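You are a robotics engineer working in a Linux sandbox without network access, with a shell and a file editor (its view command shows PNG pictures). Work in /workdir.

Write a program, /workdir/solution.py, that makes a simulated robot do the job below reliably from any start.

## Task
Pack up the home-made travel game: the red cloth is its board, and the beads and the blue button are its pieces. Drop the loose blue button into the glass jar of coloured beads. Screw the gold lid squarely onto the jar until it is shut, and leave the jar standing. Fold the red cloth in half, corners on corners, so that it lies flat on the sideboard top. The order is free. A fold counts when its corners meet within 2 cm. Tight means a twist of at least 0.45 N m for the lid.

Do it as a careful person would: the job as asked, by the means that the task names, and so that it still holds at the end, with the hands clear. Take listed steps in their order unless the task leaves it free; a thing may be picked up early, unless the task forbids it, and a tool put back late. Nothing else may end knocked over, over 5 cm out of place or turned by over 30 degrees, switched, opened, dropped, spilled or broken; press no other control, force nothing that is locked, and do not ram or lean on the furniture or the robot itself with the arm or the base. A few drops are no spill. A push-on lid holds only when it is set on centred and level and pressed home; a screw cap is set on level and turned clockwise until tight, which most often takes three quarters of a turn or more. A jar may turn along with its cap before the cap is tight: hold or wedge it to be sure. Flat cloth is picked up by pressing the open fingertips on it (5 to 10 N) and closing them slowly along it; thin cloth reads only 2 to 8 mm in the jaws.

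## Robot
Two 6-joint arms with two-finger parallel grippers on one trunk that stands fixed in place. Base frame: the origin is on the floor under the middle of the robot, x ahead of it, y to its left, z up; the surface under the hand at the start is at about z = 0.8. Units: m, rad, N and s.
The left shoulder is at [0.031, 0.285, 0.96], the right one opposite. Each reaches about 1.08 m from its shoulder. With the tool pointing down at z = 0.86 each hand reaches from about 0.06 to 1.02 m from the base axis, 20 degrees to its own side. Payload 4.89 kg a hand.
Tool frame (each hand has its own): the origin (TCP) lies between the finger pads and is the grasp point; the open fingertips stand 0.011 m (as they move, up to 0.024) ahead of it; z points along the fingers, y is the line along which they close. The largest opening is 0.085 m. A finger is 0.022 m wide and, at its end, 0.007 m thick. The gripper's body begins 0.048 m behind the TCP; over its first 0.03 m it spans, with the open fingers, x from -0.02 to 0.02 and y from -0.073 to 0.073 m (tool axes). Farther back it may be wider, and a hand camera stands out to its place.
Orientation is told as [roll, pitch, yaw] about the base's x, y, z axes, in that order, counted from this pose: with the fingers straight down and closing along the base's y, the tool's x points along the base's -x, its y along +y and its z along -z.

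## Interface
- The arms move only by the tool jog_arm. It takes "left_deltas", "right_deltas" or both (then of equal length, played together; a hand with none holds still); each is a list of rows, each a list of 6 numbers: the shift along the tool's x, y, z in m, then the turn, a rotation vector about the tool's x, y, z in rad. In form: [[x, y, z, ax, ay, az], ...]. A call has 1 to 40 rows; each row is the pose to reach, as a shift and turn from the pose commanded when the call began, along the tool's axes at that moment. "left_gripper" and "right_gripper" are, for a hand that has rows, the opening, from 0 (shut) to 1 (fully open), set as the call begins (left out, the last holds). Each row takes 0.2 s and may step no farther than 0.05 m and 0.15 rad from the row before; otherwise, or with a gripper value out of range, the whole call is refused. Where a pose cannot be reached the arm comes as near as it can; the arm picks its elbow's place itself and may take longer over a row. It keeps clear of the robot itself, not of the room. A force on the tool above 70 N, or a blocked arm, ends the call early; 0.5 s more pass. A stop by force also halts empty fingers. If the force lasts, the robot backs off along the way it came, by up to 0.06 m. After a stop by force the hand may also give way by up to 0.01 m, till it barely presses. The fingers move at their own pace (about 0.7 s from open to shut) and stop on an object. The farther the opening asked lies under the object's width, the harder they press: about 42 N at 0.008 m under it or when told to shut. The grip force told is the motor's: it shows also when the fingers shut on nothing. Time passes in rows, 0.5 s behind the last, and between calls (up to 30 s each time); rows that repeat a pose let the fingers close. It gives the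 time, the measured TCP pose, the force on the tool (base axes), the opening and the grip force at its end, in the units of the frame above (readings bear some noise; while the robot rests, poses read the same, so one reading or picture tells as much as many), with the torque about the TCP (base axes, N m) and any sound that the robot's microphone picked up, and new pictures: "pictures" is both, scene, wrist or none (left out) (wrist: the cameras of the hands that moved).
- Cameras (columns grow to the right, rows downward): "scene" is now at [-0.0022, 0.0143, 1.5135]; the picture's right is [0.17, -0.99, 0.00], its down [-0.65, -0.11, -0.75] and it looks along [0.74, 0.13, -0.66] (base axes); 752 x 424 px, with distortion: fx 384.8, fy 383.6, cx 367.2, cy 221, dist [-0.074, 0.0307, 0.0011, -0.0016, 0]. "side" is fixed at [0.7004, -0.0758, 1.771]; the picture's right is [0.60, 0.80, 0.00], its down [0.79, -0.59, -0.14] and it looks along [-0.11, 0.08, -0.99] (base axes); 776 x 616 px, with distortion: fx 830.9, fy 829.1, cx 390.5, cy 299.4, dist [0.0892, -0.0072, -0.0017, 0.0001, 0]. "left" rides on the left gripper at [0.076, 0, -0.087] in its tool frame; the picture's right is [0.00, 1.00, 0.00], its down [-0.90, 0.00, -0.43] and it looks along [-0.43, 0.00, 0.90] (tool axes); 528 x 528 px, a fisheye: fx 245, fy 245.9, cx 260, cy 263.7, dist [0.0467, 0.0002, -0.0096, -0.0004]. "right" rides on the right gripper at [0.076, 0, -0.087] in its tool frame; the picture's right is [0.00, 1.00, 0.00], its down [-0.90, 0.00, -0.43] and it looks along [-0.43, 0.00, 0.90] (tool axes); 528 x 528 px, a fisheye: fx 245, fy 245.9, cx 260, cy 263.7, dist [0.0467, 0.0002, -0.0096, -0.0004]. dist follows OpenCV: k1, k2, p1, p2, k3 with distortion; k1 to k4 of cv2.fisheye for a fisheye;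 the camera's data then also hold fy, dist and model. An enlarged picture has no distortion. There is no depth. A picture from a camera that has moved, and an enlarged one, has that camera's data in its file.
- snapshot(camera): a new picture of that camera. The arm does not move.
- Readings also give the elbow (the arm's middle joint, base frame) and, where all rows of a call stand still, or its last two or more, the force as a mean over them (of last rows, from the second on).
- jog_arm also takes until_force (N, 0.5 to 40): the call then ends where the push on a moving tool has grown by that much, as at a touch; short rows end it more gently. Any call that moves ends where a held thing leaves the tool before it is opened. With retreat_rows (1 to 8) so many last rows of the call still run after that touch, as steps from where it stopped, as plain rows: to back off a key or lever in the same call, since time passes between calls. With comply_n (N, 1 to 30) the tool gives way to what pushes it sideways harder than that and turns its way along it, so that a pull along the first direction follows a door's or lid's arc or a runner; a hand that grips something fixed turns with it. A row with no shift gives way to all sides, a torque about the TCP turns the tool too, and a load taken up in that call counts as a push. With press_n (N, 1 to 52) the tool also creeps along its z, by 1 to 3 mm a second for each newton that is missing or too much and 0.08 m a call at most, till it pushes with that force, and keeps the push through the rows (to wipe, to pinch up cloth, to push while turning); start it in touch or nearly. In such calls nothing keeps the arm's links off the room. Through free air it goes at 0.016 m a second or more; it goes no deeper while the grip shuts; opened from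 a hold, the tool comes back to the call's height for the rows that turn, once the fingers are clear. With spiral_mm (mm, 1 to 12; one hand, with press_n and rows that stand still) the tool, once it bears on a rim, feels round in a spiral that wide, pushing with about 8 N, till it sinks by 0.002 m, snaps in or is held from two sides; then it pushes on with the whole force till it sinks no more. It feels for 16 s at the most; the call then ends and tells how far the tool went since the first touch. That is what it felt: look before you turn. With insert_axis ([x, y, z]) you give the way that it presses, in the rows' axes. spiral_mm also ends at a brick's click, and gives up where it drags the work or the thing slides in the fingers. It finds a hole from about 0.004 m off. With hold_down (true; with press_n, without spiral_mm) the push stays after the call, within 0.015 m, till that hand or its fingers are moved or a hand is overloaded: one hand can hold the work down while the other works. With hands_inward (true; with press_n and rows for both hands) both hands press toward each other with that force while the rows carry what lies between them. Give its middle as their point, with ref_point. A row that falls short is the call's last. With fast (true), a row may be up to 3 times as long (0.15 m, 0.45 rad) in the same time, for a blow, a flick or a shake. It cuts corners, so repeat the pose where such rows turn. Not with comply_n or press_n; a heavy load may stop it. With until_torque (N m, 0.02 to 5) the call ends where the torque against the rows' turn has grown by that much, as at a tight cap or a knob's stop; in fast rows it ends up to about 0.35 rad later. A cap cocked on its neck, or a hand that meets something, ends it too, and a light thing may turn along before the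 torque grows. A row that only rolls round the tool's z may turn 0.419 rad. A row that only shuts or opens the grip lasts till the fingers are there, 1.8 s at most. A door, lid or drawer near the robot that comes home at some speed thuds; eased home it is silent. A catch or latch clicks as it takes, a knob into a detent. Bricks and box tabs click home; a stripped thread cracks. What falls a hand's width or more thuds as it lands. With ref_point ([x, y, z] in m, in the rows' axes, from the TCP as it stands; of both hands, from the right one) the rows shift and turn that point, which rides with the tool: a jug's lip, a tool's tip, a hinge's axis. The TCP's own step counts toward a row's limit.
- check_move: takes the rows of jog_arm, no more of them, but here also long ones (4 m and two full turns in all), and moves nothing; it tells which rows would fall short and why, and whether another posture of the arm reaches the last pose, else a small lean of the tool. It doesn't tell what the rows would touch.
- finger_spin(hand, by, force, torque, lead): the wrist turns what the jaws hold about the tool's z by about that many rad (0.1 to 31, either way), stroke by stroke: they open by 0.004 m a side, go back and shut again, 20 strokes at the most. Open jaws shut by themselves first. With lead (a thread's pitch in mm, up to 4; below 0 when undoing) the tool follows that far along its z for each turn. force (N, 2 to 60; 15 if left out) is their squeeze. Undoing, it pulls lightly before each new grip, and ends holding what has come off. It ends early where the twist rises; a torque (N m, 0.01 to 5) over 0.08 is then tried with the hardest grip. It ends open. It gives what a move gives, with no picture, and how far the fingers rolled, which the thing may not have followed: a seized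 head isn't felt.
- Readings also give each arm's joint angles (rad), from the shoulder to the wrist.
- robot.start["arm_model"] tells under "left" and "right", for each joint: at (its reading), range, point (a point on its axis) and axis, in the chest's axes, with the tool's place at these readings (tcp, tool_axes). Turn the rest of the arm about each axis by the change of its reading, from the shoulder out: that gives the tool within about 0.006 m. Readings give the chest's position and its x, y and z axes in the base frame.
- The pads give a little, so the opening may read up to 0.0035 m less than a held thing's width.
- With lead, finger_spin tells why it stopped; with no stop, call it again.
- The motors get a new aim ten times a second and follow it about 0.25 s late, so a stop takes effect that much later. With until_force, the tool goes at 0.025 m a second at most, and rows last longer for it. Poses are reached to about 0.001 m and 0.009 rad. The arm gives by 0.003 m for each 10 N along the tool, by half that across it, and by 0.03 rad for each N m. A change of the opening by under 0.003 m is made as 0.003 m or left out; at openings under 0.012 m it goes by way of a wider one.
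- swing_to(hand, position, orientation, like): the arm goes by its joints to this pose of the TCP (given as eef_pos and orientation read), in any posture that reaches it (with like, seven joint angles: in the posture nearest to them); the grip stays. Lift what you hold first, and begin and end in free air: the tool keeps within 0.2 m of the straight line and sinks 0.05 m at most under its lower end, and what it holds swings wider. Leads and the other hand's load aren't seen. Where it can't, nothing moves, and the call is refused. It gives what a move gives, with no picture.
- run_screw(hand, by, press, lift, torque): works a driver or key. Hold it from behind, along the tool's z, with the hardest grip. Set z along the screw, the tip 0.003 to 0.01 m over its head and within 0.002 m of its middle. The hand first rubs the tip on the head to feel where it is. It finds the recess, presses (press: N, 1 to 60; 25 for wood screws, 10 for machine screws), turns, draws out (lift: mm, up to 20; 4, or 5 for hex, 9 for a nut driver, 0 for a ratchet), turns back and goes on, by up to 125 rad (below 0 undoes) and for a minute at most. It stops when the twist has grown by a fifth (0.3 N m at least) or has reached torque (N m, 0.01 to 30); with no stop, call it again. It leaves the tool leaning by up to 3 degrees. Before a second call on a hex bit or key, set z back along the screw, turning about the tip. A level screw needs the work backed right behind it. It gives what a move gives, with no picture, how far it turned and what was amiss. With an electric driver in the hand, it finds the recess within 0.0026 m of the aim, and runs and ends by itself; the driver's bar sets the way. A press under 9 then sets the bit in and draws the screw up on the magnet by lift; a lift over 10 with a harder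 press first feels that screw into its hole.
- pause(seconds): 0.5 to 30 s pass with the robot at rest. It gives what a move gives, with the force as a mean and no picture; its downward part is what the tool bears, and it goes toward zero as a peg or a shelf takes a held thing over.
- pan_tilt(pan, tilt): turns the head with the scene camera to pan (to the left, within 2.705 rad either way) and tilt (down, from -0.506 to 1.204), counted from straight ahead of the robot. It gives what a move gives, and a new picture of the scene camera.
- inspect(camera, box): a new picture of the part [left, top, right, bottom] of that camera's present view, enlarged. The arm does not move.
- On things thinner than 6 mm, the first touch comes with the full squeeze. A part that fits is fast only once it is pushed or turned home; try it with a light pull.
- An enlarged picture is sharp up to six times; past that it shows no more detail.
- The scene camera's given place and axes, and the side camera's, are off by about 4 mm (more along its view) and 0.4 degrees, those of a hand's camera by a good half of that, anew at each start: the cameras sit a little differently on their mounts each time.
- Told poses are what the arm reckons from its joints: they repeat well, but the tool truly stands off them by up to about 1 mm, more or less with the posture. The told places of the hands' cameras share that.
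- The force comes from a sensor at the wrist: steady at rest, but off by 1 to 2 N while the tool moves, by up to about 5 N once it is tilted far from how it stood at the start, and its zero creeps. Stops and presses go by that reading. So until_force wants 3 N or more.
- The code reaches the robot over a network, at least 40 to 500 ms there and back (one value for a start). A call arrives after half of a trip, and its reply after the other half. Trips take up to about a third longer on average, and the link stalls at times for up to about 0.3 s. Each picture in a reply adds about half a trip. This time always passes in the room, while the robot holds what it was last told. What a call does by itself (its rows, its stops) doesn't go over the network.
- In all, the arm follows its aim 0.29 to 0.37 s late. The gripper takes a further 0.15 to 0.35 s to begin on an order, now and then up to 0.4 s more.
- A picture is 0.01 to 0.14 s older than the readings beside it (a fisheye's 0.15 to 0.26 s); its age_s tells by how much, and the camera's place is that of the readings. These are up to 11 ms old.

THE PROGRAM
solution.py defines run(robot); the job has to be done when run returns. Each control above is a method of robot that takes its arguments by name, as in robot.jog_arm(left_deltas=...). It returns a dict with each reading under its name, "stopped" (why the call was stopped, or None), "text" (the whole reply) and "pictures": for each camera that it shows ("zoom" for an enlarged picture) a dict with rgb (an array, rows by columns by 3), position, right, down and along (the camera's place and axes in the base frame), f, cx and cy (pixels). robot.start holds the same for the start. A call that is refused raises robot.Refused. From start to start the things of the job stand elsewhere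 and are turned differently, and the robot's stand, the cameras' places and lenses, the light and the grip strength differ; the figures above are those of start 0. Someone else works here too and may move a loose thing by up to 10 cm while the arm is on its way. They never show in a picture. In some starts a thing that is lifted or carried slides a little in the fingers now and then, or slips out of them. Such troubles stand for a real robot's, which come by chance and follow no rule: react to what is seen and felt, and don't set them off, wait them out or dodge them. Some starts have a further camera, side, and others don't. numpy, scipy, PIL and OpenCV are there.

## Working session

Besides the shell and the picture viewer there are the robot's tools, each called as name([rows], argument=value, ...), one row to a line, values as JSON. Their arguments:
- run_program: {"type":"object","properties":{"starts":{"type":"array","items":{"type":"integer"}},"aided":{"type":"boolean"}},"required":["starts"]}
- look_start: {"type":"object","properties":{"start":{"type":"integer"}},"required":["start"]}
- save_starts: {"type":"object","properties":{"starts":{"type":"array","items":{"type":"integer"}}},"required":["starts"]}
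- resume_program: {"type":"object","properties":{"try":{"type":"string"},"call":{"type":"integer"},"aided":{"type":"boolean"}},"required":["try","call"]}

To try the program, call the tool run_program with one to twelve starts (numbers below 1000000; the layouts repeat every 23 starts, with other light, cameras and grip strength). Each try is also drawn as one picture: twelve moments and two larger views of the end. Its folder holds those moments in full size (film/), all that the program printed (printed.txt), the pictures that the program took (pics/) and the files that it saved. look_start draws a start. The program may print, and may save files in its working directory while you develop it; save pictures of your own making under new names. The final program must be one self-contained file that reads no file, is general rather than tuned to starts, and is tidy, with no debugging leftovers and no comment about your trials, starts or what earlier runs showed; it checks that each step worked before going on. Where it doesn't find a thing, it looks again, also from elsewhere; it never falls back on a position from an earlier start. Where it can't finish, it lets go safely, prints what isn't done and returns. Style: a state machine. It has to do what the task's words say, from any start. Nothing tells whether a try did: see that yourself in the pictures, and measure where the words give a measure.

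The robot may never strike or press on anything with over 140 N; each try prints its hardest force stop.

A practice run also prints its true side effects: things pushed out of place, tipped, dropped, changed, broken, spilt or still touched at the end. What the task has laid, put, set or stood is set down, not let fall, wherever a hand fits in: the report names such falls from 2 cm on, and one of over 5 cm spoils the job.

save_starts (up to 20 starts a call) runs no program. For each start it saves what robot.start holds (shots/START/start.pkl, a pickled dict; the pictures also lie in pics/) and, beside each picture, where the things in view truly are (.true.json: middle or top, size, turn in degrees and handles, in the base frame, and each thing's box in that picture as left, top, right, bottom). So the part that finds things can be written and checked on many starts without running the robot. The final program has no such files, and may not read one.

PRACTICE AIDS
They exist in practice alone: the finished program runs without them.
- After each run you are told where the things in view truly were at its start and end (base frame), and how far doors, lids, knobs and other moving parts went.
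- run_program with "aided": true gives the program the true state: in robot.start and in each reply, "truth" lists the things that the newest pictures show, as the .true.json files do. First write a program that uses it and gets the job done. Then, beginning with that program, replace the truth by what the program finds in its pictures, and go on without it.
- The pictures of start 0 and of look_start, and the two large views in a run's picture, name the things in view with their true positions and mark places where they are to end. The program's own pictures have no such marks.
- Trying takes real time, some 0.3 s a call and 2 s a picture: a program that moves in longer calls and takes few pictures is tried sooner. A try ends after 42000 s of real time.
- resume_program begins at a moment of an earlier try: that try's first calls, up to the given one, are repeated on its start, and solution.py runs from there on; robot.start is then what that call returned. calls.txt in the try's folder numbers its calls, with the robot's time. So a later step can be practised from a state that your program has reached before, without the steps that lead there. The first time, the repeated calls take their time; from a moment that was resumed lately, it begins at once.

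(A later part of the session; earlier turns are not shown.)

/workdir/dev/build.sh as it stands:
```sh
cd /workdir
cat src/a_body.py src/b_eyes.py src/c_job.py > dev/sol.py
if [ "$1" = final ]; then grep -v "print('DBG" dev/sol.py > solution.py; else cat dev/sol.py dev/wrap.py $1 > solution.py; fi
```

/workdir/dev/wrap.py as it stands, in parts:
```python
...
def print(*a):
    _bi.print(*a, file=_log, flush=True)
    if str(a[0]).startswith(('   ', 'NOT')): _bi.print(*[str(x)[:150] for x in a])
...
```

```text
truly, parts that move: press dial turns from 0 (shut) to 270 (open) degrees: 0 at the start, 0 to 0 on the way, 0 at the end; press platen turns from 0 (shut) to 55 (open) degrees: 55 at the start, 55 to 55 on the way, 55 at the end; press power key slides from 0 (shut) to 2 (open) mm: -0 at the start, -0 to -0 on the way, -0 at the end; small buttons drawer slides from 0 (shut) to 90 (open) mm: 0 at the start, 0 to 0 on the way, 0 at the end; small stones drawer slides from 0 (shut) to 90 (open) mm: 0 at the start, 0 to 0 on the way, 0 at the end; small thread drawer slides from 0 (shut) to 90 (open) mm: 0 at the start, 0 to 0 on the way, 0 at the end; small spares drawer slides from 0 (shut) to 90 (open) mm: 0 at the start, 0 to 0 on the way, 0 at the end; top sideboard drawer slides from 0 (shut) to 408 (open) mm: 0 at the start, 0 to 0 on the way, 0 at the end
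0 s: find_board
0 s: survey
15 s: choose
15 s: bring_jar
49 s: choose
49 s: pick_button
    the jaws read 0.0 mm, which is not the button
68 s: recover
70 s: survey
87 s: choose
87 s: pick_button
110 s: drop_button
126 s: check_button
130 s: choose
130 s: bring_lid
130 s: hold_jar
154 s: pick_lid
168 s: seat_lid
189 s: screw_lid
222 s: tighten_lid
    0.69 N m after 0.69 turns
244 s: choose
244 s: inspect_cloth
253 s: fold_cloth
275 s: smooth_corners
288 s: check_fold
290 s: choose
290 s: return_jar
320 s: choose
320 s: finish
done: the button is in the jar
done: the lid is screwed shut
done: the cloth is folded
done: the jar stands in its own place

start 304: the program ran to its end; ended at 323 s after 141 calls; force stops 0; side effects: none; picture: runs/054_start304/film.png
truly, at the start (base frame, m): button middle [0.83, -0.186, 0.802], turned 92.0 degrees; bead jar middle [1.002, 0.183, 0.854], turned -95.0 degrees; red patch middle [0.72, -0.02, 0.8], its own corners [[0.589, -0.096, 0.8], [0.839, -0.114, 0.8], [0.851, 0.056, 0.8], [0.601, 0.073, 0.8]], 100% lying open; sideboard top top [0.77, 0.15, 0.8], turned -90.0 degrees; press dial middle [0.561, 0.29, 0.85], turned to 0.0 degrees (shut 0.0, open 270.0); press power key middle [0.568, 0.355, 0.832], slid to -0.0 (shut 0.0, open 0.002); heart pattern middle [0.635, -0.38, 0.8], its own corners [[0.525, -0.235, 0.8], [0.535, -0.532, 0.8], [0.745, -0.525, 0.8], [0.735, -0.228, 0.8]], 100% lying open; press platen middle [0.737, 0.57, 1.048], turned to 55.0 degrees (shut 0.0, open 55.0); heat press middle [0.723, 0.485, 0.867], turned -90.0 degrees
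truly, at the end (base frame, m): button middle [1.005, 0.197, 0.834], turned 62.0 degrees; bead jar middle [0.994, 0.182, 0.854], turned -95.0 degrees; red patch middle [0.661, -0.014, 0.802], its own corners [[0.599, -0.094, 0.8], [0.594, -0.091, 0.809], [0.614, 0.073, 0.808], [0.612, 0.075, 0.8]], 49% lying open; sideboard top top [0.77, 0.15, 0.8], turned -90.0 degrees; press dial middle [0.561, 0.29, 0.85], turned to 0.0 degrees (shut 0.0, open 270.0); press power key middle [0.568, 0.355, 0.832], slid to -0.0 (shut 0.0, open 0.002); heart pattern middle [0.635, -0.38, 0.8], its own corners [[0.525, -0.235, 0.8], [0.535, -0.532, 0.8], [0.745, -0.525, 0.8], [0.735, -0.228, 0.8]], 100% lying open
truly, parts that move: press dial turns from 0 (shut) to 270 (open) degrees: 0 at the start, 0 to 0 on the way, 0 at the end; press power key slides from 0 (shut) to 2 (open) mm: -0 at the start, -0 to -0 on the way, -0 at the end; press platen turns from 0 (shut) to 55 (open) degrees: 55 at the start, 55 to 55 on the way, 55 at the end; small buttons drawer slides from 0 (shut) to 90 (open) mm: 0 at the start, 0 to 0 on the way, 0 at the end; small stones drawer slides from 0 (shut) to 90 (open) mm: 0 at the start, 0 to 0 on the way, 0 at the end; small thread drawer slides from 0 (shut) to 90 (open) mm: 0 at the start, 0 to 0 on the way, 0 at the end; small spares drawer slides from 0 (shut) to 90 (open) mm: 0 at the start, 0 to 0 on the way, 0 at the end; top sideboard drawer slides from 0 (shut) to 408 (open) mm: 0 at the start, 0 to 0 on the way, 0 at the end
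0 s: find_board
0 s: survey
16 s: choose
16 s: bring_jar
52 s: choose
52 s: pick_button
71 s: drop_button
88 s: check_button
91 s: choose
91 s: bring_lid
119 s: hold_jar
146 s: pick_lid
160 s: seat_lid
184 s: screw_lid
217 s: tighten_lid
    0.68 N m after 0.70 turns
240 s: choose
240 s: inspect_cloth
248 s: fold_cloth
270 s: smooth_corners
284 s: check_fold
286 s: choose
286 s: return_jar
316 s: choose
316 s: finish
done: the button is in the jar
done: the lid is screwed shut
done: the cloth is folded
done: the jar stands in its own place

start 305: the program ran to its end; ended at 303 s after 126 calls; force stops 0; side effects: none; picture: runs/054_start305/film.png
truly, at the start (base frame, m): button middle [0.6, -0.244, 0.802], turned -124.0 degrees; bead jar middle [0.796, -0.121, 0.854], turned 126.0 degrees; red patch middle [0.62, -0.07, 0.8], its own corners [[0.489, -0.146, 0.8], [0.739, -0.164, 0.8], [0.751, 0.006, 0.8], [0.501, 0.023, 0.8]], 100% lying open; sideboard top top [0.67, 0.1, 0.8], turned -90.0 degrees; press dial middle [0.461, 0.24, 0.85], turned to 0.0 degrees (shut 0.0, open 270.0); press power key middle [0.468, 0.305, 0.832], slid to -0.0 (shut 0.0, open 0.002); press platen middle [0.637, 0.52, 1.048], turned to 55.0 degrees (shut 0.0, open 55.0); heat press middle [0.623, 0.435, 0.867], turned -90.0 degrees; heat press cord middle [0.808, 0.253, 0.813]; lid middle [0.82, 0.08, 0.807], turned -90.0 degrees
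truly, at the end (base frame, m): button middle [0.809, -0.123, 0.835], turned 164.0 degrees; bead jar middle [0.798, -0.121, 0.854], turned 128.0 degrees; red patch middle [0.563, -0.061, 0.802], its own corners [[0.498, -0.14, 0.8], [0.493, -0.131, 0.811], [0.529, 0.028, 0.805], [0.516, 0.029, 0.8]], 49% lying open; sideboard top top [0.67, 0.1, 0.8], turned -90.0 degrees; press dial middle [0.461, 0.24, 0.85], turned to 0.0 degrees (shut 0.0, open 270.0); press power key middle [0.468, 0.305, 0.832], slid to -0.0 (shut 0.0, open 0.002); heart pattern middle [0.535, -0.43, 0.8], its own corners [[0.425, -0.285, 0.8], [0.435, -0.582, 0.8], [0.645, -0.575, 0.8], [0.635, -0.278, 0.8]], 100% lying open; press platen middle [0.637, 0.52, 1.048], turned to 55.0 degrees (shut 0.0, open 55.0); heat press middle [0.623, 0.435, 0.867], turned -90.0 degrees
truly, parts that move: press dial turns from 0 (shut) to 270 (open) degrees: 0 at the start, 0 to 0 on the way, 0 at the end; press power key slides from 0 (shut) to 2 (open) mm: -0 at the start, -0 to -0 on the way, -0 at the end; press platen turns from 0 (shut) to 55 (open) degrees: 55 at the start, 55 to 55 on the way, 55 at the end; small buttons drawer slides from 0 (shut) to 90 (open) mm: 0 at the start, 0 to 0 on the way, 0 at the end; small stones drawer slides from 0 (shut) to 90 (open) mm: 0 at the start, 0 to 0 on the way, 0 at the end; small thread drawer slides from 0 (shut) to 90 (open) mm: 0 at the start, 0 to 0 on the way, 0 at the end; small spares drawer slides from 0 (shut) to 90 (open) mm: 0 at the start, 0 to 0 on the way, 0 at the end; top sideboard drawer slides from 0 (shut) to 408 (open) mm: 0 at the start, 0 to 0 on the way, 0 at the end
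0 s: find_board
0 s: survey
17 s: choose
17 s: bring_jar
54 s: choose
54 s: pick_button
70 s: drop_button
87 s: check_button
91 s: choose
91 s: bring_lid
91 s: hold_jar
116 s: pick_lid
131 s: seat_lid
156 s: screw_lid
190 s: tighten_lid
    0.66 N m after 0.70 turns
214 s: choose
214 s: inspect_cloth
223 s: fold_cloth
247 s: smooth_corners
262 s: check_fold
264 s: choose
264 s: return_jar
296 s: choose
296 s: finish
done: the button is in the jar
done: the lid is screwed shut
done: the cloth is folded
done: the jar stands in its own place

start 306: the program ran to its end; ended at 275 s after 129 calls; force stops 0; side effects: none; picture: runs/054_start306/film.png
truly, at the start (base frame, m): button middle [0.498, -0.149, 0.802], turned -51.0 degrees; bead jar middle [0.813, 0.068, 0.854], turned -14.0 degrees; red patch middle [0.62, 0.03, 0.8], its own corners [[0.489, -0.046, 0.8], [0.739, -0.064, 0.8], [0.751, 0.106, 0.8], [0.501, 0.124, 0.8]], 100% lying open; sideboard top top [0.67, 0.2, 0.8], turned -90.0 degrees; press dial middle [0.461, 0.34, 0.85], turned to 0.0 degrees (shut 0.0, open 270.0); press power key middle [0.468, 0.405, 0.832], slid to -0.0 (shut 0.0, open 0.002); press platen middle [0.637, 0.62, 1.048], turned to 55.0 degrees (shut 0.0, open 55.0); heat press middle [0.622, 0.535, 0.867], turned -90.0 degrees
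truly, at the end (base frame, m): button middle [0.822, 0.062, 0.834], turned -34.0 degrees; bead jar middle [0.815, 0.067, 0.854], turned -15.0 degrees; red patch middle [0.563, 0.036, 0.802], its own corners [[0.5, -0.044, 0.8], [0.495, -0.039, 0.81], [0.524, 0.124, 0.804], [0.515, 0.125, 0.8]], 49% lying open; sideboard top top [0.67, 0.2, 0.8], turned -90.0 degrees; press dial middle [0.461, 0.34, 0.85], turned to 0.0 degrees (shut 0.0, open 270.0); press power key middle [0.468, 0.405, 0.832], slid to -0.0 (shut 0.0, open 0.002); heart pattern middle [0.535, -0.33, 0.8], its own corners [[0.425, -0.185, 0.8], [0.435, -0.482, 0.8], [0.645, -0.475, 0.8], [0.635, -0.178, 0.8]], 100% lying open; heat press middle [0.622, 0.535, 0.867], turned -90.0 degrees
truly, parts that move: press dial turns from 0 (shut) to 270 (open) degrees: 0 at the start, 0 to 0 on the way, 0 at the end; press power key slides from 0 (shut) to 2 (open) mm: -0 at the start, -0 to -0 on the way, -0 at the end; press platen turns from 0 (shut) to 55 (open) degrees: 55 at the start, 55 to 55 on the way, 55 at the end; small buttons drawer slides from 0 (shut) to 90 (open) mm: 0 at the start, 0 to 0 on the way, 0 at the end; small stones drawer slides from 0 (shut) to 90 (open) mm: 0 at the start, 0 to 0 on the way, 0 at the end; small thread drawer slides from 0 (shut) to 90 (open) mm: 0 at the start, 0 to 0 on the way, 0 at the end; small spares drawer slides from 0 (shut) to 90 (open) mm: 0 at the start, 0 to 0 on the way, 0 at the end; top sideboard drawer slides from 0 (shut) to 408 (open) mm: 0 at the start, 0 to 0 on the way, 0 at the end
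0 s: find_board
0 s: survey
14 s: choose
14 s: bring_jar
46 s: choose
46 s: pick_button
64 s: drop_button
80 s: check_button
83 s: choose
83 s: bring_lid
83 s: hold_jar
107 s: pick_lid
120 s: seat_lid
140 s: screw_lid
172 s: tighten_lid
    0.66 N m after 0.70 turns
196 s: choose
196 s: inspect_cloth
204 s: fold_cloth
225 s: smooth_corners
239 s: check_fold
241 s: choose
241 s: return_jar
270 s: choose
270 s: finish
done: the button is in the jar
done: the lid is screwed shut
done: the cloth is folded
done: the jar stands in its own place

start 307: the program ran to its end; ended at 310 s after 133 calls; force stops 0; side effects: none; picture: runs/054_start307/film.png
truly, at the start (base frame, m): button middle [0.909, -0.126, 0.802], turned 104.0 degrees; bead jar middle [0.805, -0.06, 0.854], turned 49.0 degrees; red patch middle [0.62, -0.07, 0.8], its own corners [[0.489, -0.146, 0.8], [0.739, -0.164, 0.8], [0.751, 0.006, 0.8], [0.501, 0.023, 0.8]], 100% lying open; sideboard top top [0.67, 0.1, 0.8], turned -90.0 degrees; press dial middle [0.461, 0.24, 0.85], turned to 0.0 degrees (shut 0.0, open 270.0); press power key middle [0.468, 0.305, 0.832], slid to -0.0 (shut 0.0, open 0.002); press platen middle [0.637, 0.52, 1.048], turned to 55.0 degrees (shut 0.0, open 55.0); heat press middle [0.623, 0.435, 0.867], turned -90.0 degrees; heat press cord middle [0.808, 0.253, 0.813]
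truly, at the end (base frame, m): button middle [0.81, -0.068, 0.834], turned 82.0 degrees; bead jar middle [0.807, -0.06, 0.854], turned 49.0 degrees; red patch middle [0.561, -0.063, 0.802], its own corners [[0.499, -0.144, 0.8], [0.497, -0.14, 0.806], [0.52, 0.024, 0.807], [0.512, 0.025, 0.8]], 49% lying open; sideboard top top [0.67, 0.1, 0.8], turned -90.0 degrees; press dial middle [0.461, 0.24, 0.85], turned to 0.0 degrees (shut 0.0, open 270.0); press power key middle [0.468, 0.305, 0.832], slid to -0.0 (shut 0.0, open 0.002); heart pattern middle [0.535, -0.43, 0.8], its own corners [[0.425, -0.285, 0.8], [0.435, -0.582, 0.8], [0.645, -0.575, 0.8], [0.635, -0.278, 0.8]], 100% lying open; heat press middle [0.623, 0.435, 0.867], turned -90.0 degrees; press platen middle [0.637, 0.52, 1.048], turned to 55.0 degrees (shut 0.0, open 55.0)
truly, parts that move: press dial turns from 0 (shut) to 270 (open) degrees: 0 at the start, 0 to 0 on the way, 0 at the end; press power key slides from 0 (shut) to 2 (open) mm: -0 at the start, -0 to -0 on the way, -0 at the end; press platen turns from 0 (shut) to 55 (open) degrees: 55 at the start, 55 to 55 on the way, 55 at the end; small buttons drawer slides from 0 (shut) to 90 (open) mm: 0 at the start, 0 to 0 on the way, 0 at the end; small stones drawer slides from 0 (shut) to 90 (open) mm: 0 at the start, 0 to 0 on the way, 0 at the end; small thread drawer slides from 0 (shut) to 90 (open) mm: 0 at the start, 0 to 0 on the way, 0 at the end; small spares drawer slides from 0 (shut) to 90 (open) mm: 0 at the start, 0 to 0 on the way, 0 at the end; top sideboard drawer slides from 0 (shut) to 408 (open) mm: 0 at the start, 0 to 0 on the way, 0 at the end
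0 s: find_board
0 s: survey
16 s: choose
16 s: bring_jar
51 s: choose
51 s: pick_button
51 s: draw_button_out
72 s: pick_button
87 s: drop_button
104 s: check_button
107 s: choose
107 s: bring_lid
107 s: hold_jar
131 s: pick_lid
146 s: seat_lid
171 s: screw_lid
205 s: tighten_lid
    0.67 N m after 0.70 turns
227 s: choose
227 s: inspect_cloth
236 s: fold_cloth
259 s: smooth_corners
273 s: check_fold
274 s: choose
274 s: return_jar
304 s: choose
304 s: finish
done: the button is in the jar
done: the lid is screwed shut
done: the cloth is folded
done: the jar stands in its own place

start 308: the program ran to its end; ended at 404 s after 197 calls; force stops 0; side effects: none; picture: runs/054_start308/film.png
truly, at the start (base frame, m): button middle [0.771, -0.371, 0.802], turned 89.0 degrees; bead jar middle [0.811, 0.031, 0.854], turned 75.0 degrees; red patch middle [0.671, -0.02, 0.8], its own corners [[0.54, -0.096, 0.8], [0.79, -0.114, 0.8], [0.802, 0.056, 0.8], [0.552, 0.073, 0.8]], 100% lying open; sideboard top top [0.72, 0.15, 0.8], turned -90.0 degrees; heart pattern middle [0.585, -0.38, 0.8], its own corners [[0.475, -0.235, 0.8], [0.485, -0.532, 0.8], [0.695, -0.525, 0.8], [0.685, -0.228, 0.8]], 100% lying open; press dial middle [0.511, 0.29, 0.85], turned to 0.0 degrees (shut 0.0, open 270.0); thread spool middle [0.87, -0.441, 0.892], turned -90.0 degrees; small buttons drawer middle [0.901, -0.359, 0.885], slid to 0.0 (shut 0.0, open 0.09); pot lid middle [0.874, -0.347, 0.83], turned -90.0 degrees; small thread drawer middle [0.901, -0.461, 0.885], slid to 0.0 (shut 0.0, open 0.09); trimmings box middle [0.905, -0.41, 0.864], turned -90.0 degrees; press power key middle [0.518, 0.355, 0.832], slid to -0.0 (shut 0.0, open 0.002);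 pen pot middle [0.91, -0.18, 0.849], turned -90.0 degrees; small stones drawer middle [0.901, -0.359, 0.822], slid to 0.0 (shut 0.0, open 0.09)
truly, at the end (base frame, m): button middle [0.804, 0.03, 0.833], turned -179.0 degrees; bead jar middle [0.813, 0.031, 0.854], turned 76.0 degrees; red patch middle [0.612, -0.015, 0.802], its own corners [[0.549, -0.096, 0.8], [0.549, -0.093, 0.804], [0.569, 0.072, 0.809], [0.562, 0.074, 0.8]], 49% lying open; sideboard top top [0.72, 0.15, 0.8], turned -90.0 degrees; press dial middle [0.511, 0.29, 0.85], turned to 0.0 degrees (shut 0.0, open 270.0); press power key middle [0.518, 0.355, 0.832], slid to -0.0 (shut 0.0, open 0.002); heart pattern middle [0.585, -0.38, 0.8], its own corners [[0.475, -0.235, 0.8], [0.485, -0.532, 0.8], [0.695, -0.525, 0.8], [0.685, -0.228, 0.8]], 100% lying open; heat press middle [0.673, 0.485, 0.867], turned -90.0 degrees
truly, parts that move: press dial turns from 0 (shut) to 270 (open) degrees: 0 at the start, 0 to 0 on the way, 0 at the end; small buttons drawer slides from 0 (shut) to 90 (open) mm: 0 at the start, 0 to 0 on the way, 0 at the end; small thread drawer slides from 0 (shut) to 90 (open) mm: 0 at the start, 0 to 0 on the way, 0 at the end; press power key slides from 0 (shut) to 2 (open) mm: -0 at the start, -0 to -0 on the way, -0 at the end; small stones drawer slides from 0 (shut) to 90 (open) mm: 0 at the start, 0 to 0 on the way, 0 at the end; small spares drawer slides from 0 (shut) to 90 (open) mm: 0 at the start, 0 to 0 on the way, 0 at the end; top sideboard drawer slides from 0 (shut) to 408 (open) mm: 0 at the start, 0 to 0 on the way, 0 at the end; press platen turns from 0 (shut) to 55 (open) degrees: 55 at the start, 55 to 55 on the way, 55 at the end
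0 s: find_board
0 s: survey
15 s: choose
15 s: bring_jar
46 s: choose
46 s: pick_button
65 s: drop_button
    a move was stopped: stopped in row 18 (right hand): the held thing left the tool; the commanded pose is now the measured one
72 s: recover
74 s: survey
90 s: choose
90 s: pick_button
113 s: drop_button
    a move was stopped: stopped in row 17 (right hand): the held thing left the tool; the commanded pose is now the measured one
118 s: recover
121 s: survey
137 s: choose
137 s: pick_button
159 s: drop_button
172 s: check_button
175 s: choose
175 s: bring_lid
175 s: hold_jar
200 s: pick_lid
214 s: seat_lid
236 s: screw_lid
268 s: tighten_lid
    0.69 N m after 0.70 turns
290 s: choose
290 s: inspect_cloth
298 s: fold_cloth
316 s: smooth_corners
329 s: check_fold
330 s: choose
330 s: return_jar
    a move was stopped: stopped in row 8 (left hand): the held thing left the tool; the commanded pose is now the measured one
351 s: recover
354 s: survey
370 s: choose
370 s: return_jar
398 s: choose
398 s: finish
done: the button is in the jar
done: the lid is screwed shut
done: the cloth is folded
done: the jar stands in its own place

start 309: the program ran to its end; ended at 388 s after 161 calls; force stops 0; side effects: none; picture: runs/054_start309/film.png
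truly, at the start (base frame, m): button middle [0.878, -0.215, 0.802], turned 101.0 degrees; bead jar middle [0.91, -0.108, 0.854], turned 160.0 degrees; red patch middle [0.72, -0.07, 0.8], its own corners [[0.589, -0.146, 0.8], [0.839, -0.164, 0.8], [0.851, 0.006, 0.8], [0.601, 0.023, 0.8]], 100% lying open; sideboard top top [0.77, 0.1, 0.8], turned -90.0 degrees; press dial middle [0.561, 0.24, 0.85], turned to 0.0 degrees (shut 0.0, open 270.0); press power key middle [0.568, 0.305, 0.832], slid to -0.0 (shut 0.0, open 0.002); press platen middle [0.737, 0.52, 1.048], turned to 55.0 degrees (shut 0.0, open 55.0); heat press middle [0.723, 0.435, 0.867], turned -90.0 degrees
truly, at the end (base frame, m): button middle [0.891, -0.107, 0.832], turned 80.0 degrees; bead jar middle [0.911, -0.107, 0.854], turned 156.0 degrees; red patch middle [0.663, -0.064, 0.802], its own corners [[0.601, -0.145, 0.8], [0.596, -0.143, 0.809], [0.61, 0.022, 0.806], [0.613, 0.024, 0.8]], 49% lying open; sideboard top top [0.77, 0.1, 0.8], turned -90.0 degrees; press dial middle [0.561, 0.24, 0.85], turned to 0.0 degrees (shut 0.0, open 270.0); press power key middle [0.568, 0.305, 0.832], slid to -0.0 (shut 0.0, open 0.002)
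truly, parts that move: press dial turns from 0 (shut) to 270 (open) degrees: 0 at the start, 0 to 0 on the way, 0 at the end; press power key slides from 0 (shut) to 2 (open) mm: -0 at the start, -0 to -0 on the way, -0 at the end; press platen turns from 0 (shut) to 55 (open) degrees: 55 at the start, 55 to 55 on the way, 55 at the end; small buttons drawer slides from 0 (shut) to 90 (open) mm: 0 at the start, 0 to 0 on the way, 0 at the end; small stones drawer slides from 0 (shut) to 90 (open) mm: 0 at the start, 0 to 0 on the way, 0 at the end; small thread drawer slides from 0 (shut) to 90 (open) mm: 0 at the start, 0 to 0 on the way, 0 at the end; small spares drawer slides from 0 (shut) to 90 (open) mm: 0 at the start, 0 to 0 on the way, 0 at the end; top sideboard drawer slides from 0 (shut) to 408 (open) mm: 0 at the start, 0 to 0 on the way, 0 at the end
0 s: find_board
0 s: survey
18 s: choose
18 s: bring_jar
    a move was stopped: stopped in row 11 (right hand): the held thing left the tool; the commanded pose is now the measured one
46 s: recover
49 s: survey
69 s: choose
69 s: bring_jar
103 s: choose
103 s: pick_button
120 s: drop_button
138 s: check_button
142 s: choose
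142 s: bring_lid
174 s: hold_jar
202 s: pick_lid
218 s: seat_lid
237 s: screw_lid
273 s: tighten_lid
    0.66 N m after 0.70 turns
301 s: choose
301 s: inspect_cloth
310 s: fold_cloth
331 s: smooth_corners
346 s: check_fold
348 s: choose
348 s: return_jar
382 s: choose
382 s: finish
done: the button is in the jar
done: the lid is screwed shut
done: the cloth is folded
done: the jar stands in its own place

start 310: the program ran to its end; ended at 277 s after 127 calls; force stops 0; side effects: none; picture: runs/054_start310/film.png
truly, at the start (base frame, m): button middle [0.525, -0.204, 0.802], turned -48.0 degrees; bead jar middle [0.781, -0.219, 0.854], turned 68.0 degrees; red patch middle [0.67, -0.02, 0.8], its own corners [[0.539, -0.096, 0.8], [0.789, -0.114, 0.8], [0.801, 0.056, 0.8], [0.551, 0.074, 0.8]], 100% lying open; sideboard top top [0.72, 0.15, 0.8], turned -90.0 degrees; heart pattern middle [0.585, -0.38, 0.8], its own corners [[0.475, -0.235, 0.8], [0.485, -0.532, 0.8], [0.695, -0.525, 0.8], [0.685, -0.228, 0.8]], 100% lying open; press dial middle [0.511, 0.29, 0.85], turned to 0.0 degrees (shut 0.0, open 270.0); thread spool middle [0.87, -0.441, 0.892], turned -90.0 degrees; small thread drawer middle [0.901, -0.461, 0.885], slid to 0.0 (shut 0.0, open 0.09); press power key middle [0.518, 0.355, 0.832], slid to -0.0 (shut 0.0, open 0.002); small buttons drawer middle [0.901, -0.359, 0.885], slid to 0.0 (shut 0.0, open 0.09); trimmings box middle [0.905, -0.41, 0.864], turned -90.0 degrees; pot lid middle [0.874, -0.347, 0.83], turned -90.0 degrees; small spares drawer middle [0.901, -0.461, 0.822], slid to 0.0 (shut 0.0, open 0.09); small stones drawer middle [0.901, -0.359, 0.822], slid to 0.0 (shut 0.0, open 0.09); press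 platen middle [0.687, 0.57, 1.048], turned to 55.0 degrees (shut 0.0, open 55.0)
truly, at the end (base frame, m): button middle [0.784, -0.216, 0.835], turned -55.0 degrees; bead jar middle [0.783, -0.219, 0.854], turned 68.0 degrees; red patch middle [0.613, -0.015, 0.802], its own corners [[0.55, -0.096, 0.8], [0.548, -0.092, 0.805], [0.569, 0.072, 0.805], [0.564, 0.073, 0.8]], 49% lying open; sideboard top top [0.72, 0.15, 0.8], turned -90.0 degrees; press dial middle [0.511, 0.29, 0.85], turned to 0.0 degrees (shut 0.0, open 270.0); press power key middle [0.518, 0.355, 0.832], slid to -0.0 (shut 0.0, open 0.002); heart pattern middle [0.585, -0.38, 0.8], its own corners [[0.475, -0.235, 0.8], [0.485, -0.532, 0.8], [0.695, -0.525, 0.8], [0.685, -0.228, 0.8]], 100% lying open; heat press middle [0.672, 0.485, 0.867], turned -90.0 degrees
truly, parts that move: press dial turns from 0 (shut) to 270 (open) degrees: 0 at the start, 0 to 0 on the way, 0 at the end; small thread drawer slides from 0 (shut) to 90 (open) mm: 0 at the start, 0 to 0 on the way, 0 at the end; press power key slides from 0 (shut) to 2 (open) mm: -0 at the start, -0 to -0 on the way, -0 at the end; small buttons drawer slides from 0 (shut) to 90 (open) mm: 0 at the start, 0 to 0 on the way, 0 at the end; small spares drawer slides from 0 (shut) to 90 (open) mm: 0 at the start, 0 to 0 on the way, 0 at the end; small stones drawer slides from 0 (shut) to 90 (open) mm: 0 at the start, 0 to 0 on the way, 0 at the end; press platen turns from 0 (shut) to 55 (open) degrees: 55 at the start, 55 to 55 on the way, 55 at the end; top sideboard drawer slides from 0 (shut) to 408 (open) mm: 0 at the start, 0 to 0 on the way, 0 at the end
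0 s: find_board
0 s: survey
15 s: choose
15 s: bring_jar
48 s: choose
48 s: pick_button
62 s: drop_button
79 s: check_button
82 s: choose
82 s: bring_lid
82 s: hold_jar
106 s: pick_lid
119 s: seat_lid
141 s: screw_lid
174 s: tighten_lid
    0.66 N m after 0.70 turns
196 s: choose
196 s: inspect_cloth
204 s: fold_cloth
225 s: smooth_corners
239 s: check_fold
240 s: choose
240 s: return_jar
272 s: choose
272 s: finish
done: the button is in the jar
done: the lid is screwed shut
done: the cloth is folded
done: the jar stands in its own place

start 311: the program ran to its end; ended at 292 s after 135 calls; force stops 0; side effects: none; picture: runs/054_start311/film.png
truly, at the start (base frame, m): button middle [0.772, -0.323, 0.802], turned -45.0 degrees; bead jar middle [0.821, -0.085, 0.854], turned 170.0 degrees; red patch middle [0.62, -0.07, 0.8], its own corners [[0.489, -0.146, 0.8], [0.739, -0.164, 0.8], [0.751, 0.006, 0.8], [0.501, 0.023, 0.8]], 100% lying open; sideboard top top [0.67, 0.1, 0.8], turned -90.0 degrees; press dial middle [0.461, 0.24, 0.85], turned to 0.0 degrees (shut 0.0, open 270.0); press power key middle [0.468, 0.305, 0.832], slid to -0.0 (shut 0.0, open 0.002); press platen middle [0.637, 0.52, 1.048], turned to 55.0 degrees (shut 0.0, open 55.0); heat press middle [0.623, 0.435, 0.867], turned -90.0 degrees; heat press cord middle [0.808, 0.253, 0.813]; lid middle [0.82, 0.08, 0.807], turned -90.0 degrees; heat press plug middle [0.938, 0.23, 0.9], turned -90.0 degrees; heart pattern middle [0.535, -0.43, 0.8], its own corners [[0.425, -0.285, 0.8], [0.435, -0.582, 0.8], [0.645, -0.575, 0.8], [0.635, -0.278, 0.8]], 100% lying open
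truly, at the end (base frame, m): button middle [0.836, -0.078, 0.835], turned 34.0 degrees; bead jar middle [0.822, -0.084, 0.854], turned 172.0 degrees; red patch middle [0.56, -0.065, 0.802], its own corners [[0.497, -0.145, 0.8], [0.491, -0.142, 0.811], [0.516, 0.023, 0.807], [0.513, 0.024, 0.8]], 49% lying open; sideboard top top [0.67, 0.1, 0.8], turned -90.0 degrees; press dial middle [0.461, 0.24, 0.85], turned to 0.0 degrees (shut 0.0, open 270.0); press power key middle [0.468, 0.305, 0.832], slid to -0.0 (shut 0.0, open 0.002); heart pattern middle [0.535, -0.43, 0.8], its own corners [[0.425, -0.285, 0.8], [0.435, -0.582, 0.8], [0.645, -0.575, 0.8], [0.635, -0.278, 0.8]], 100% lying open; press platen middle [0.637, 0.52, 1.048], turned to 55.0 degrees (shut 0.0, open 55.0); heat press middle [0.623, 0.435, 0.867], turned -90.0 degrees
truly, parts that move: press dial turns from 0 (shut) to 270 (open) degrees: 0 at the start, 0 to 0 on the way, 0 at the end; press power key slides from 0 (shut) to 2 (open) mm: -0 at the start, -0 to -0 on the way, -0 at the end; press platen turns from 0 (shut) to 55 (open) degrees: 55 at the start, 55 to 55 on the way, 55 at the end; small buttons drawer slides from 0 (shut) to 90 (open) mm: 0 at the start, 0 to 0 on the way, 0 at the end; small stones drawer slides from 0 (shut) to 90 (open) mm: 0 at the start, 0 to 0 on the way, 0 at the end; small thread drawer slides from 0 (shut) to 90 (open) mm: 0 at the start, 0 to 0 on the way, 0 at the end; small spares drawer slides from 0 (shut) to 90 (open) mm: 0 at the start, 0 to 0 on the way, 0 at the end; top sideboard drawer slides from 0 (shut) to 408 (open) mm: 0 at the start, 0 to 0 on the way, 0 at the end
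0 s: find_board
0 s: survey
14 s: choose
14 s: bring_jar
48 s: choose
48 s: pick_button
48 s: draw_button_out
65 s: pick_button
80 s: drop_button
99 s: check_button
102 s: choose
102 s: bring_lid
102 s: hold_jar
125 s: pick_lid
139 s: seat_lid
160 s: screw_lid
191 s: tighten_lid
    0.68 N m after 0.70 turns
213 s: choose
213 s: inspect_cloth
222 s: fold_cloth
243 s: smooth_corners
256 s: check_fold
258 s: choose
258 s: return_jar
287 s: choose
287 s: finish
done: the button is in the jar
done: the lid is screwed shut
done: the cloth is folded
done: the jar stands in its own place
```

```bash
cd /workdir && for s in 300 303; do echo == $s; ls runs/054_start$s/pics | grep png | head -24 | tr '\n' ' '; echo; sed -n 26,42p runs/054_start$s/calls.txt | cut -c1-170; done; ls runs | grep 221; cat dev/mont.py
```

```text
== 300
000_left.png 000_right.png 000_scene.png 000_side.png 002_left.png 003_right.png 006_left.png 007_right.png 009_left.png 010_right.png 013_left.png 014_right.png 018_right.png 021_right.png 031_right.png 033_right.png 036_right.png 045_left.png 046_right.png 048_left.png 049_right.png 052_left.png 053_right.png 055_left.png 
26 54.5 s snapshot
27 58.0 s jog_arm
28 58.2 s snapshot
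29 60.9 s jog_arm
30 62.7 s jog_arm
31 63.7 s jog_arm
32 65.1 s jog_arm
33 67.7 s jog_arm
34 71.9 s jog_arm
35 72.1 s snapshot
36 72.5 s snapshot
37 76.2 s jog_arm
38 76.5 s snapshot
39 76.8 s snapshot
40 80.5 s jog_arm
41 80.8 s snapshot
42 81.2 s snapshot
== 303
000_left.png 000_right.png 000_scene.png 000_side.png 002_left.png 003_right.png 006_left.png 007_right.png 009_left.png 010_right.png 013_left.png 014_right.png 018_left.png 021_left.png 030_left.png 034_right.png 037_right.png 046_left.png 047_right.png 049_left.png 050_right.png 053_left.png 054_right.png 056_left.png 
26 57.1 s jog_arm
27 57.3 s snapshot
28 60.9 s jog_arm
29 61.1 s snapshot
30 63.7 s jog_arm
31 65.3 s jog_arm
32 66.3 s jog_arm
33 67.9 s jog_arm
34 70.5 s jog_arm
35 74.4 s jog_arm
36 74.5 s snapshot
37 74.9 s snapshot
38 78.6 s jog_arm
39 78.8 s snapshot
40 79.1 s snapshot
41 82.8 s jog_arm
42 83.0 s snapshot
043_start221
import sys, cv2, numpy as np
out=sys.argv[1]; cols=int(sys.argv[2]); h=int(sys.argv[3]); fs=sys.argv[4:]
ims=[]
for f in fs:
    i=cv2.imread(f); i=cv2.resize(i,(int(i.shape[1]*h/i.shape[0]),h),interpolation=cv2.INTER_AREA if h<i.shape[0] else cv2.INTER_CUBIC)
    cv2.putText(i,'/'.join(f.split('/')[-2:])[-34:],(3,14),0,0.45,(0,255,255),1); ims.append(i)
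rows=[np.hstack(ims[i:i+cols]) for i in range(0,len(ims),cols)]
W=max(r.shape[1] for r in rows)
cv2.imwrite(out,np.vstack([np.pad(r,((0,0),(0,W-r.shape[1]),(0,0))) for r in rows]))
```

```bash
cd /workdir && grep -n -B2 -A4 "jaws read" runs/043_start221/printed.txt; ls runs/043_start221/pics | grep png | sed -n 12,30p | tr '\n' ' '; python3 dev/mont.py m.png 3 520 runs/054_start300/pics/{033_right,036_right,053_right}.png runs/054_start303/pics/{034_right,037_right,054_right}.png
```

```text
5-51 s: choose
6-51 s: pick_button
7:    the jaws read 0.0 mm, which is not the button
8-70 s: recover
9-73 s: survey
10-91 s: choose
11-91 s: pick_button
014_right.png 019_left.png 022_left.png 031_left.png 035_right.png 038_right.png 047_left.png 048_right.png 050_left.png 051_right.png 054_left.png 055_right.png 058_left.png 059_right.png 063_right.png 066_right.png 075_right.png 082_right.png 089_left.png 
```

View /workdir/m.png

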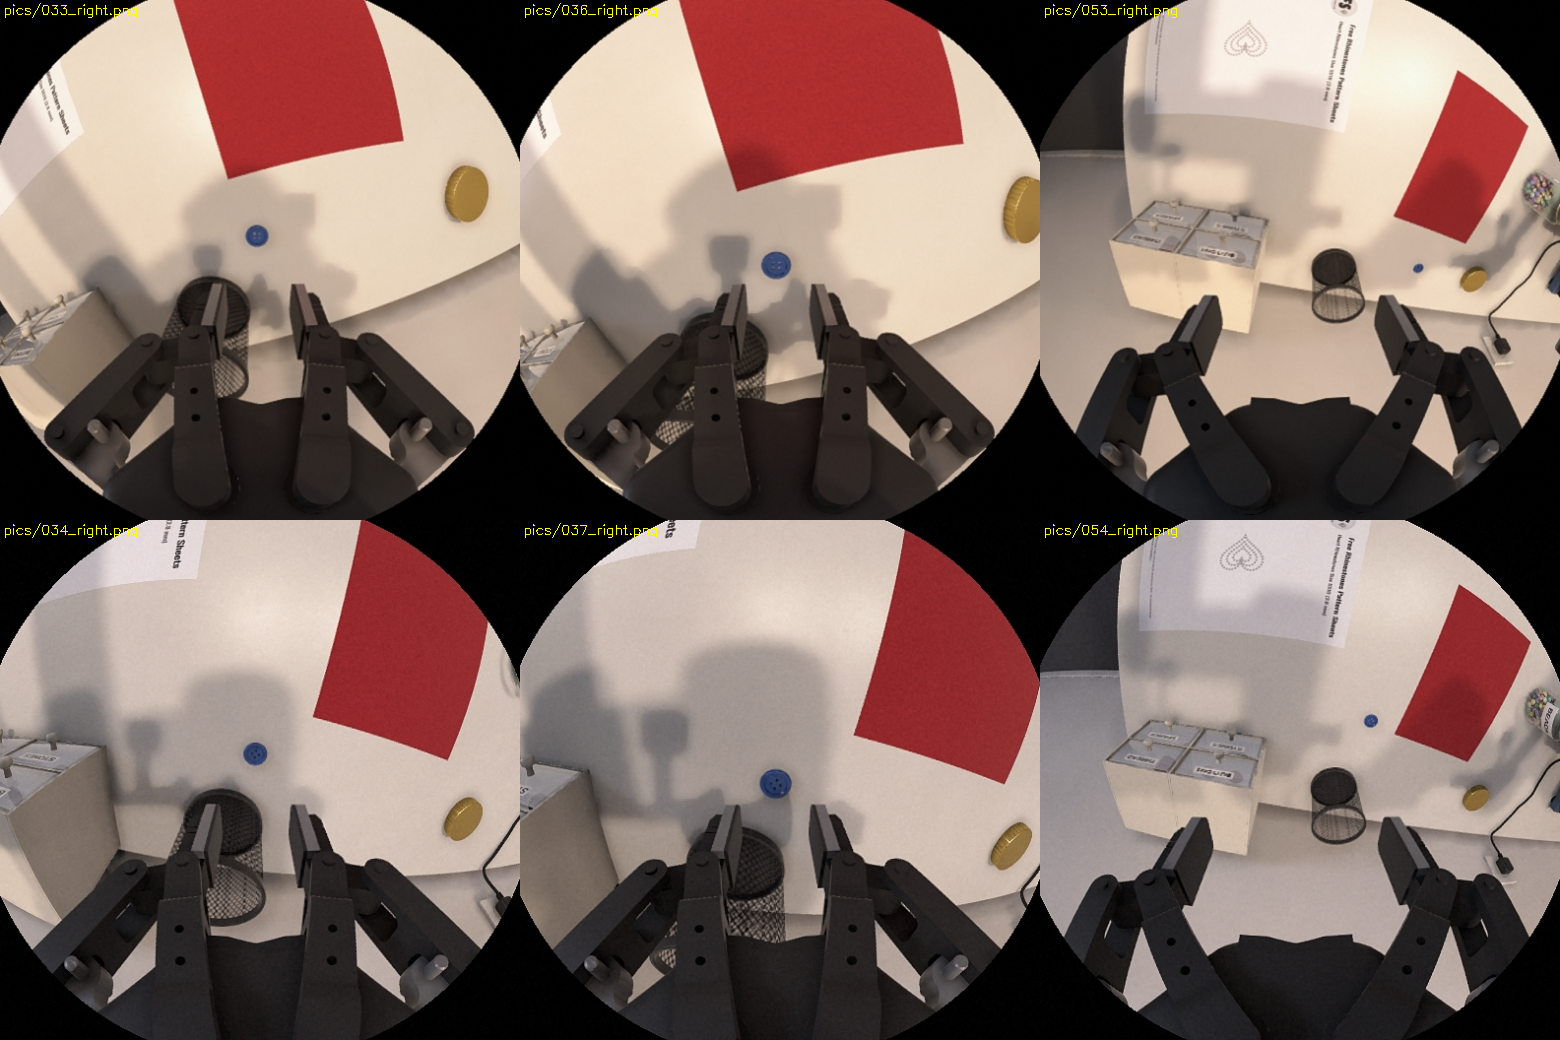

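```bash
cd /workdir && cat dev/x_peek.py; cat dev/wrap.py; cat > dev/x_btn.py <<'E'


def run(robot):
    def show(r, tag):
        b=[t for t in r.get('truth',[]) if t.get('name')=='button']
        print(tag, r['t'], 'tcp', r['right_eef_pos'], r['right_orientation'], 'F', r['right_force'], 'w', r['right_width'], b and {k:b[0][k] for k in b[0] if k in('middle','size')})
    show(robot.start,'start'); print(robot.start['stopped'])
    r=robot.jog_arm(right_deltas=[[0,0,0,0,0,0]],pictures='wrist'); show(r,'rest')
    r=robot.jog_arm(right_deltas=[[0,0,-0.001,0,0,0]],pictures='wrist'); show(r,'up')
    r=robot.jog_arm(right_deltas=[[0,0,0,0,0,0]],right_gripper=0,pictures='wrist'); show(r,'shut')
E
sh dev/build.sh dev/x_btn.py
```

```text
def run(robot):
    for c in ("left", "right"):
        r = robot.inspect(camera=c, box=[150, 150, 370, 370])


# ---- development wrapper: logs every call
import pickle as _pk, builtins as _bi
np.set_printoptions(precision=4, suppress=True, linewidth=200)
_log = open('log.txt', 'a')
def print(*a):
    _bi.print(*a, file=_log, flush=True)
    if str(a[0]).startswith(('   ', 'NOT')): _bi.print(*[str(x)[:150] for x in a])
class _Spy:
    def __init__(s, r): s.r = r; s.start = r.start; s.Refused = r.Refused; s.n = 0
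    def __getattr__(s, name):
        def call(**kw):
            o = getattr(s.r, name)(**kw); s.n += 1
            opt = {k: (round(v, 3) if isinstance(v, float) else v) for k, v in kw.items() if not k.endswith('deltas')}
            for h in SIDE:
                if h + '_deltas' in kw:
                    print(f"#{s.n} {o['t']:.1f} {h[0]} n{len(kw[h+'_deltas'])} {opt or ''} p{o[h+'_eef_pos']} o{o[h+'_orientation']} F{o[h+'_force']} T{o[h+'_ft_torque'][2]} w{o[h+'_width']} g{o[h+'_finger_force']}", 'STOP ' + o['stopped'][:150] if o['stopped'] else '')
            if name != 'jog_arm': print(f"#{s.n} {name} {opt}")
            else:
                ex = [l for l in o['text'].split('\n') if not l.startswith(('t:', 'left_', 'right_', 'chest', 'head')) and 'joints allow' not in l and l != o['stopped'] and 'stops so far' not in l]
                if ex: print('  EX', ex)
            t = o.get('truth')
            if t and name == 'snapshot':
                t = t.get('things', []) if isinstance(t, dict) else t
                print('  TRUE', *[(x['name'], x.get('own_corners') or x['centre'], x.get('tilt', x.get('top_z'))) for x in t if x['name'] in ('bead jar', 'lid', 'red patch') or x['name'] == 'button' and not (0.865 < x['centre'][2] < 0.88 and x['centre'][1] < -0.25)])
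            return o
        return call
def run(robot):
    job = Job(_Spy(robot))
    choose = job.choose
    def logged():
        print('DBG', job.places, {k: v[0].xy for k, v in job.fixtures.items()}, job.arms.mounts)
        _pk.dump({k: (tuple(v) if k == 'cloth' else {a: [tuple(x) for x in b] for a, b in v.items()} if k == 'fixtures' else v) for k, v in vars(job).items() if k not in ('arms', 'choose', 'load')} | {'mounts': job.arms.mounts}, open(f'state{job.arms.robot.n}.pkl', 'wb'))
        return choose()
    logged.__name__ = 'choose'
    job.choose = logged
    job.run()
```

resume_program(try="054_start303", call=31, aided=true)

```text
start 303: the program ran to its end; ended at 69 s after 3 calls; force stops 0; side effects: none; picture: runs/055_start303/film.png
truly, at the start (base frame, m): button middle [0.78, -0.158, 0.802], turned 133.0 degrees; bead jar middle [0.837, 0.034, 0.854], turned 29.0 degrees; red patch middle [0.62, -0.02, 0.8], its own corners [[0.489, -0.096, 0.8], [0.739, -0.114, 0.8], [0.751, 0.056, 0.8], [0.501, 0.073, 0.8]], 100% lying open; sideboard top top [0.67, 0.15, 0.8], turned -90.0 degrees; press dial middle [0.461, 0.29, 0.85], turned to 0.0 degrees (shut 0.0, open 270.0); heart pattern middle [0.535, -0.38, 0.8], its own corners [[0.425, -0.235, 0.8], [0.435, -0.532, 0.8], [0.645, -0.525, 0.8], [0.635, -0.228, 0.8]], 100% lying open; press platen middle [0.637, 0.57, 1.048], turned to 55.0 degrees (shut 0.0, open 55.0); press power key middle [0.468, 0.355, 0.832], slid to -0.0 (shut 0.0, open 0.002); heat press middle [0.623, 0.485, 0.867], turned -90.0 degrees; small buttons drawer middle [0.851, -0.359, 0.885], slid to 0.0 (shut 0.0, open 0.09); pen pot middle [0.86, -0.18, 0.849], turned -90.0 degrees;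 pot lid middle [0.824, -0.347, 0.83], turned -90.0 degrees; thread spool middle [0.82, -0.441, 0.892], turned -90.0 degrees
truly, at the end (base frame, m): button middle [0.727, -0.159, 0.802], turned 133.0 degrees; bead jar middle [0.592, 0.152, 0.854], turned 29.0 degrees; red patch middle [0.62, -0.02, 0.8], its own corners [[0.489, -0.096, 0.8], [0.739, -0.114, 0.8], [0.751, 0.056, 0.8], [0.501, 0.073, 0.8]], 100% lying open; sideboard top top [0.67, 0.15, 0.8], turned -90.0 degrees; pen pot middle [0.86, -0.18, 0.849], turned -90.0 degrees; pot lid middle [0.824, -0.347, 0.83], turned -90.0 degrees; topaz stone pot middle [0.824, -0.347, 0.819], turned -90.0 degrees; small stones drawer middle [0.851, -0.359, 0.822], slid to 0.0 (shut 0.0, open 0.09); small buttons drawer middle [0.851, -0.359, 0.885], slid to 0.0 (shut 0.0, open 0.09); trimmings box middle [0.855, -0.41, 0.864], turned -90.0 degrees; press dial middle [0.461, 0.29, 0.85], turned to 0.0 degrees (shut 0.0, open 270.0); lid middle [0.82, 0.13, 0.807], turned -90.0 degrees; press power key middle [0.468, 0.355, 0.832], slid to -0.0 (shut 0.0, open 0.002); small spares drawer middle [0.851, -0.461, 0.822], slid to 0.0 (shut 0.0, open 0.09); small thread drawer middle [0.851, -0.461, 0.885], slid to 0.0 (shut 0.0, open 0.09); heart pattern middle [0.535, -0.38, 0.8], its own corners [[0.425, -0.235, 0.8], [0.435, -0.532, 0.8], [0.645, -0.525, 0.8], [0.635, -0.228, 0.8]], 100% lying open
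truly, parts that move: press dial turns from 0 (shut) to 270 (open) degrees: 0 at the start, 0 to 0 on the way, 0 at the end; press platen turns from 0 (shut) to 55 (open) degrees: 55 at the start, 55 to 55 on the way, 55 at the end; press power key slides from 0 (shut) to 2 (open) mm: -0 at the start, -0 to -0 on the way, -0 at the end; small buttons drawer slides from 0 (shut) to 90 (open) mm: 0 at the start, 0 to 0 on the way, 0 at the end; small stones drawer slides from 0 (shut) to 90 (open) mm: 0 at the start, 0 to 0 on the way, 0 at the end; small thread drawer slides from 0 (shut) to 90 (open) mm: 0 at the start, 0 to 0 on the way, 0 at the end; small spares drawer slides from 0 (shut) to 90 (open) mm: 0 at the start, 0 to 0 on the way, 0 at the end; top sideboard drawer slides from 0 (shut) to 408 (open) mm: 0 at the start, 0 to 0 on the way, 0 at the end
```

```bash
cd /workdir && cp dev/final_v2.py solution.py; cat runs/055_start303/log.txt | cut -c1-250; ls runs/055_start303/pics | tail -8; python3 dev/mont.py m.png 3 420 runs/054_start303/pics/037_right.png $(ls runs/055_start303/pics/*_right.png | tail -3 | sed -n '1p;3p') runs/043_start221/pics/{038_right,010_right,055_right}.png
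```

```text
start 65.3 tcp [0.7799, -0.1577, 0.8227] [0.0, 0.0, 0.15] F [-0.4, 0.7, 1.6] w 0.036 {'size': [0.022, 0.021, 0.004]}
stopped in row 5 (right hand): the force on the tool changed by as much as was asked; the commanded pose now lies on the row's line, as far along as the tool got
rest 66.3 tcp [0.7799, -0.1577, 0.8227] [0.0, -0.002, 0.15] F [-0.3, 0.6, 0.8] w 0.036 {'size': [0.022, 0.021, 0.004]}
up 67.5 tcp [0.7796, -0.1577, 0.8236] [0.0, -0.002, 0.15] F [0.1, 0.7, 0.7] w 0.036 {'size': [0.022, 0.021, 0.004]}
shut 69.2 tcp [0.7798, -0.1577, 0.8237] [0.0, 0.005, 0.143] F [0.3, 0.1, 0.4] w 0.0 {'size': [0.022, 0.021, 0.004]}
041_right.json
041_right.png
043_right.json
043_right.png
044_right.json
044_right.png[ WARN:0@0.058] global loadsave.cpp:275 findDecoder imread_('runs/043_start221/pics/010_right.png'): can't open/read file: check file path/integrity
Traceback (most recent call last):
  File "/workdir/dev/mont.py", line 5, in <module>
    i=cv2.imread(f); i=cv2.resize(i,(int(i.shape[1]*h/i.shape[0]),h),interpolation=cv2.INTER_AREA if h<i.shape[0] else cv2.INTER_CUBIC)
                                         ^^^^^^^
AttributeError: 'NoneType' object has no attribute 'shape'
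```

View /workdir/m.png

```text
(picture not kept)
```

```bash
cd /workdir && python3 dev/mont.py m.png 3 360 runs/054_start303/pics/037_right.png runs/055_start303/pics/{041,044}_right.png
```

```text
(no output)
```

View /workdir/m.png

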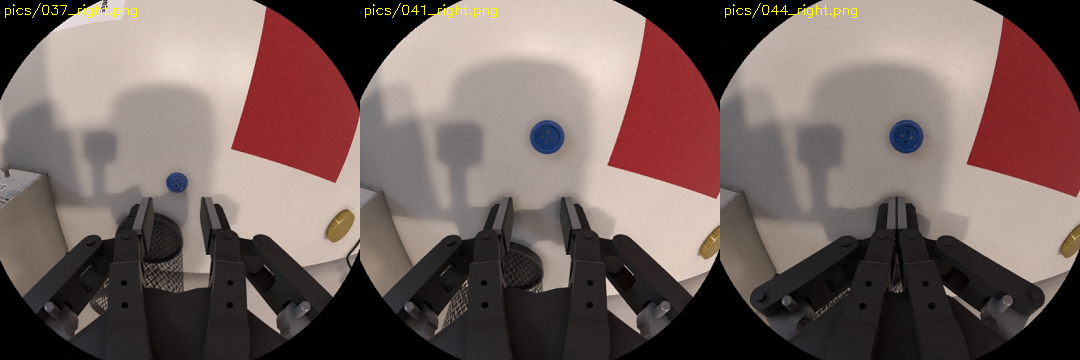

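```bash
cd /workdir && md5sum solution.py dev/final_v2.py
```

```text
8db62211723ade88c989e924fb76ceb5  solution.py
8db62211723ade88c989e924fb76ceb5  dev/final_v2.py
```

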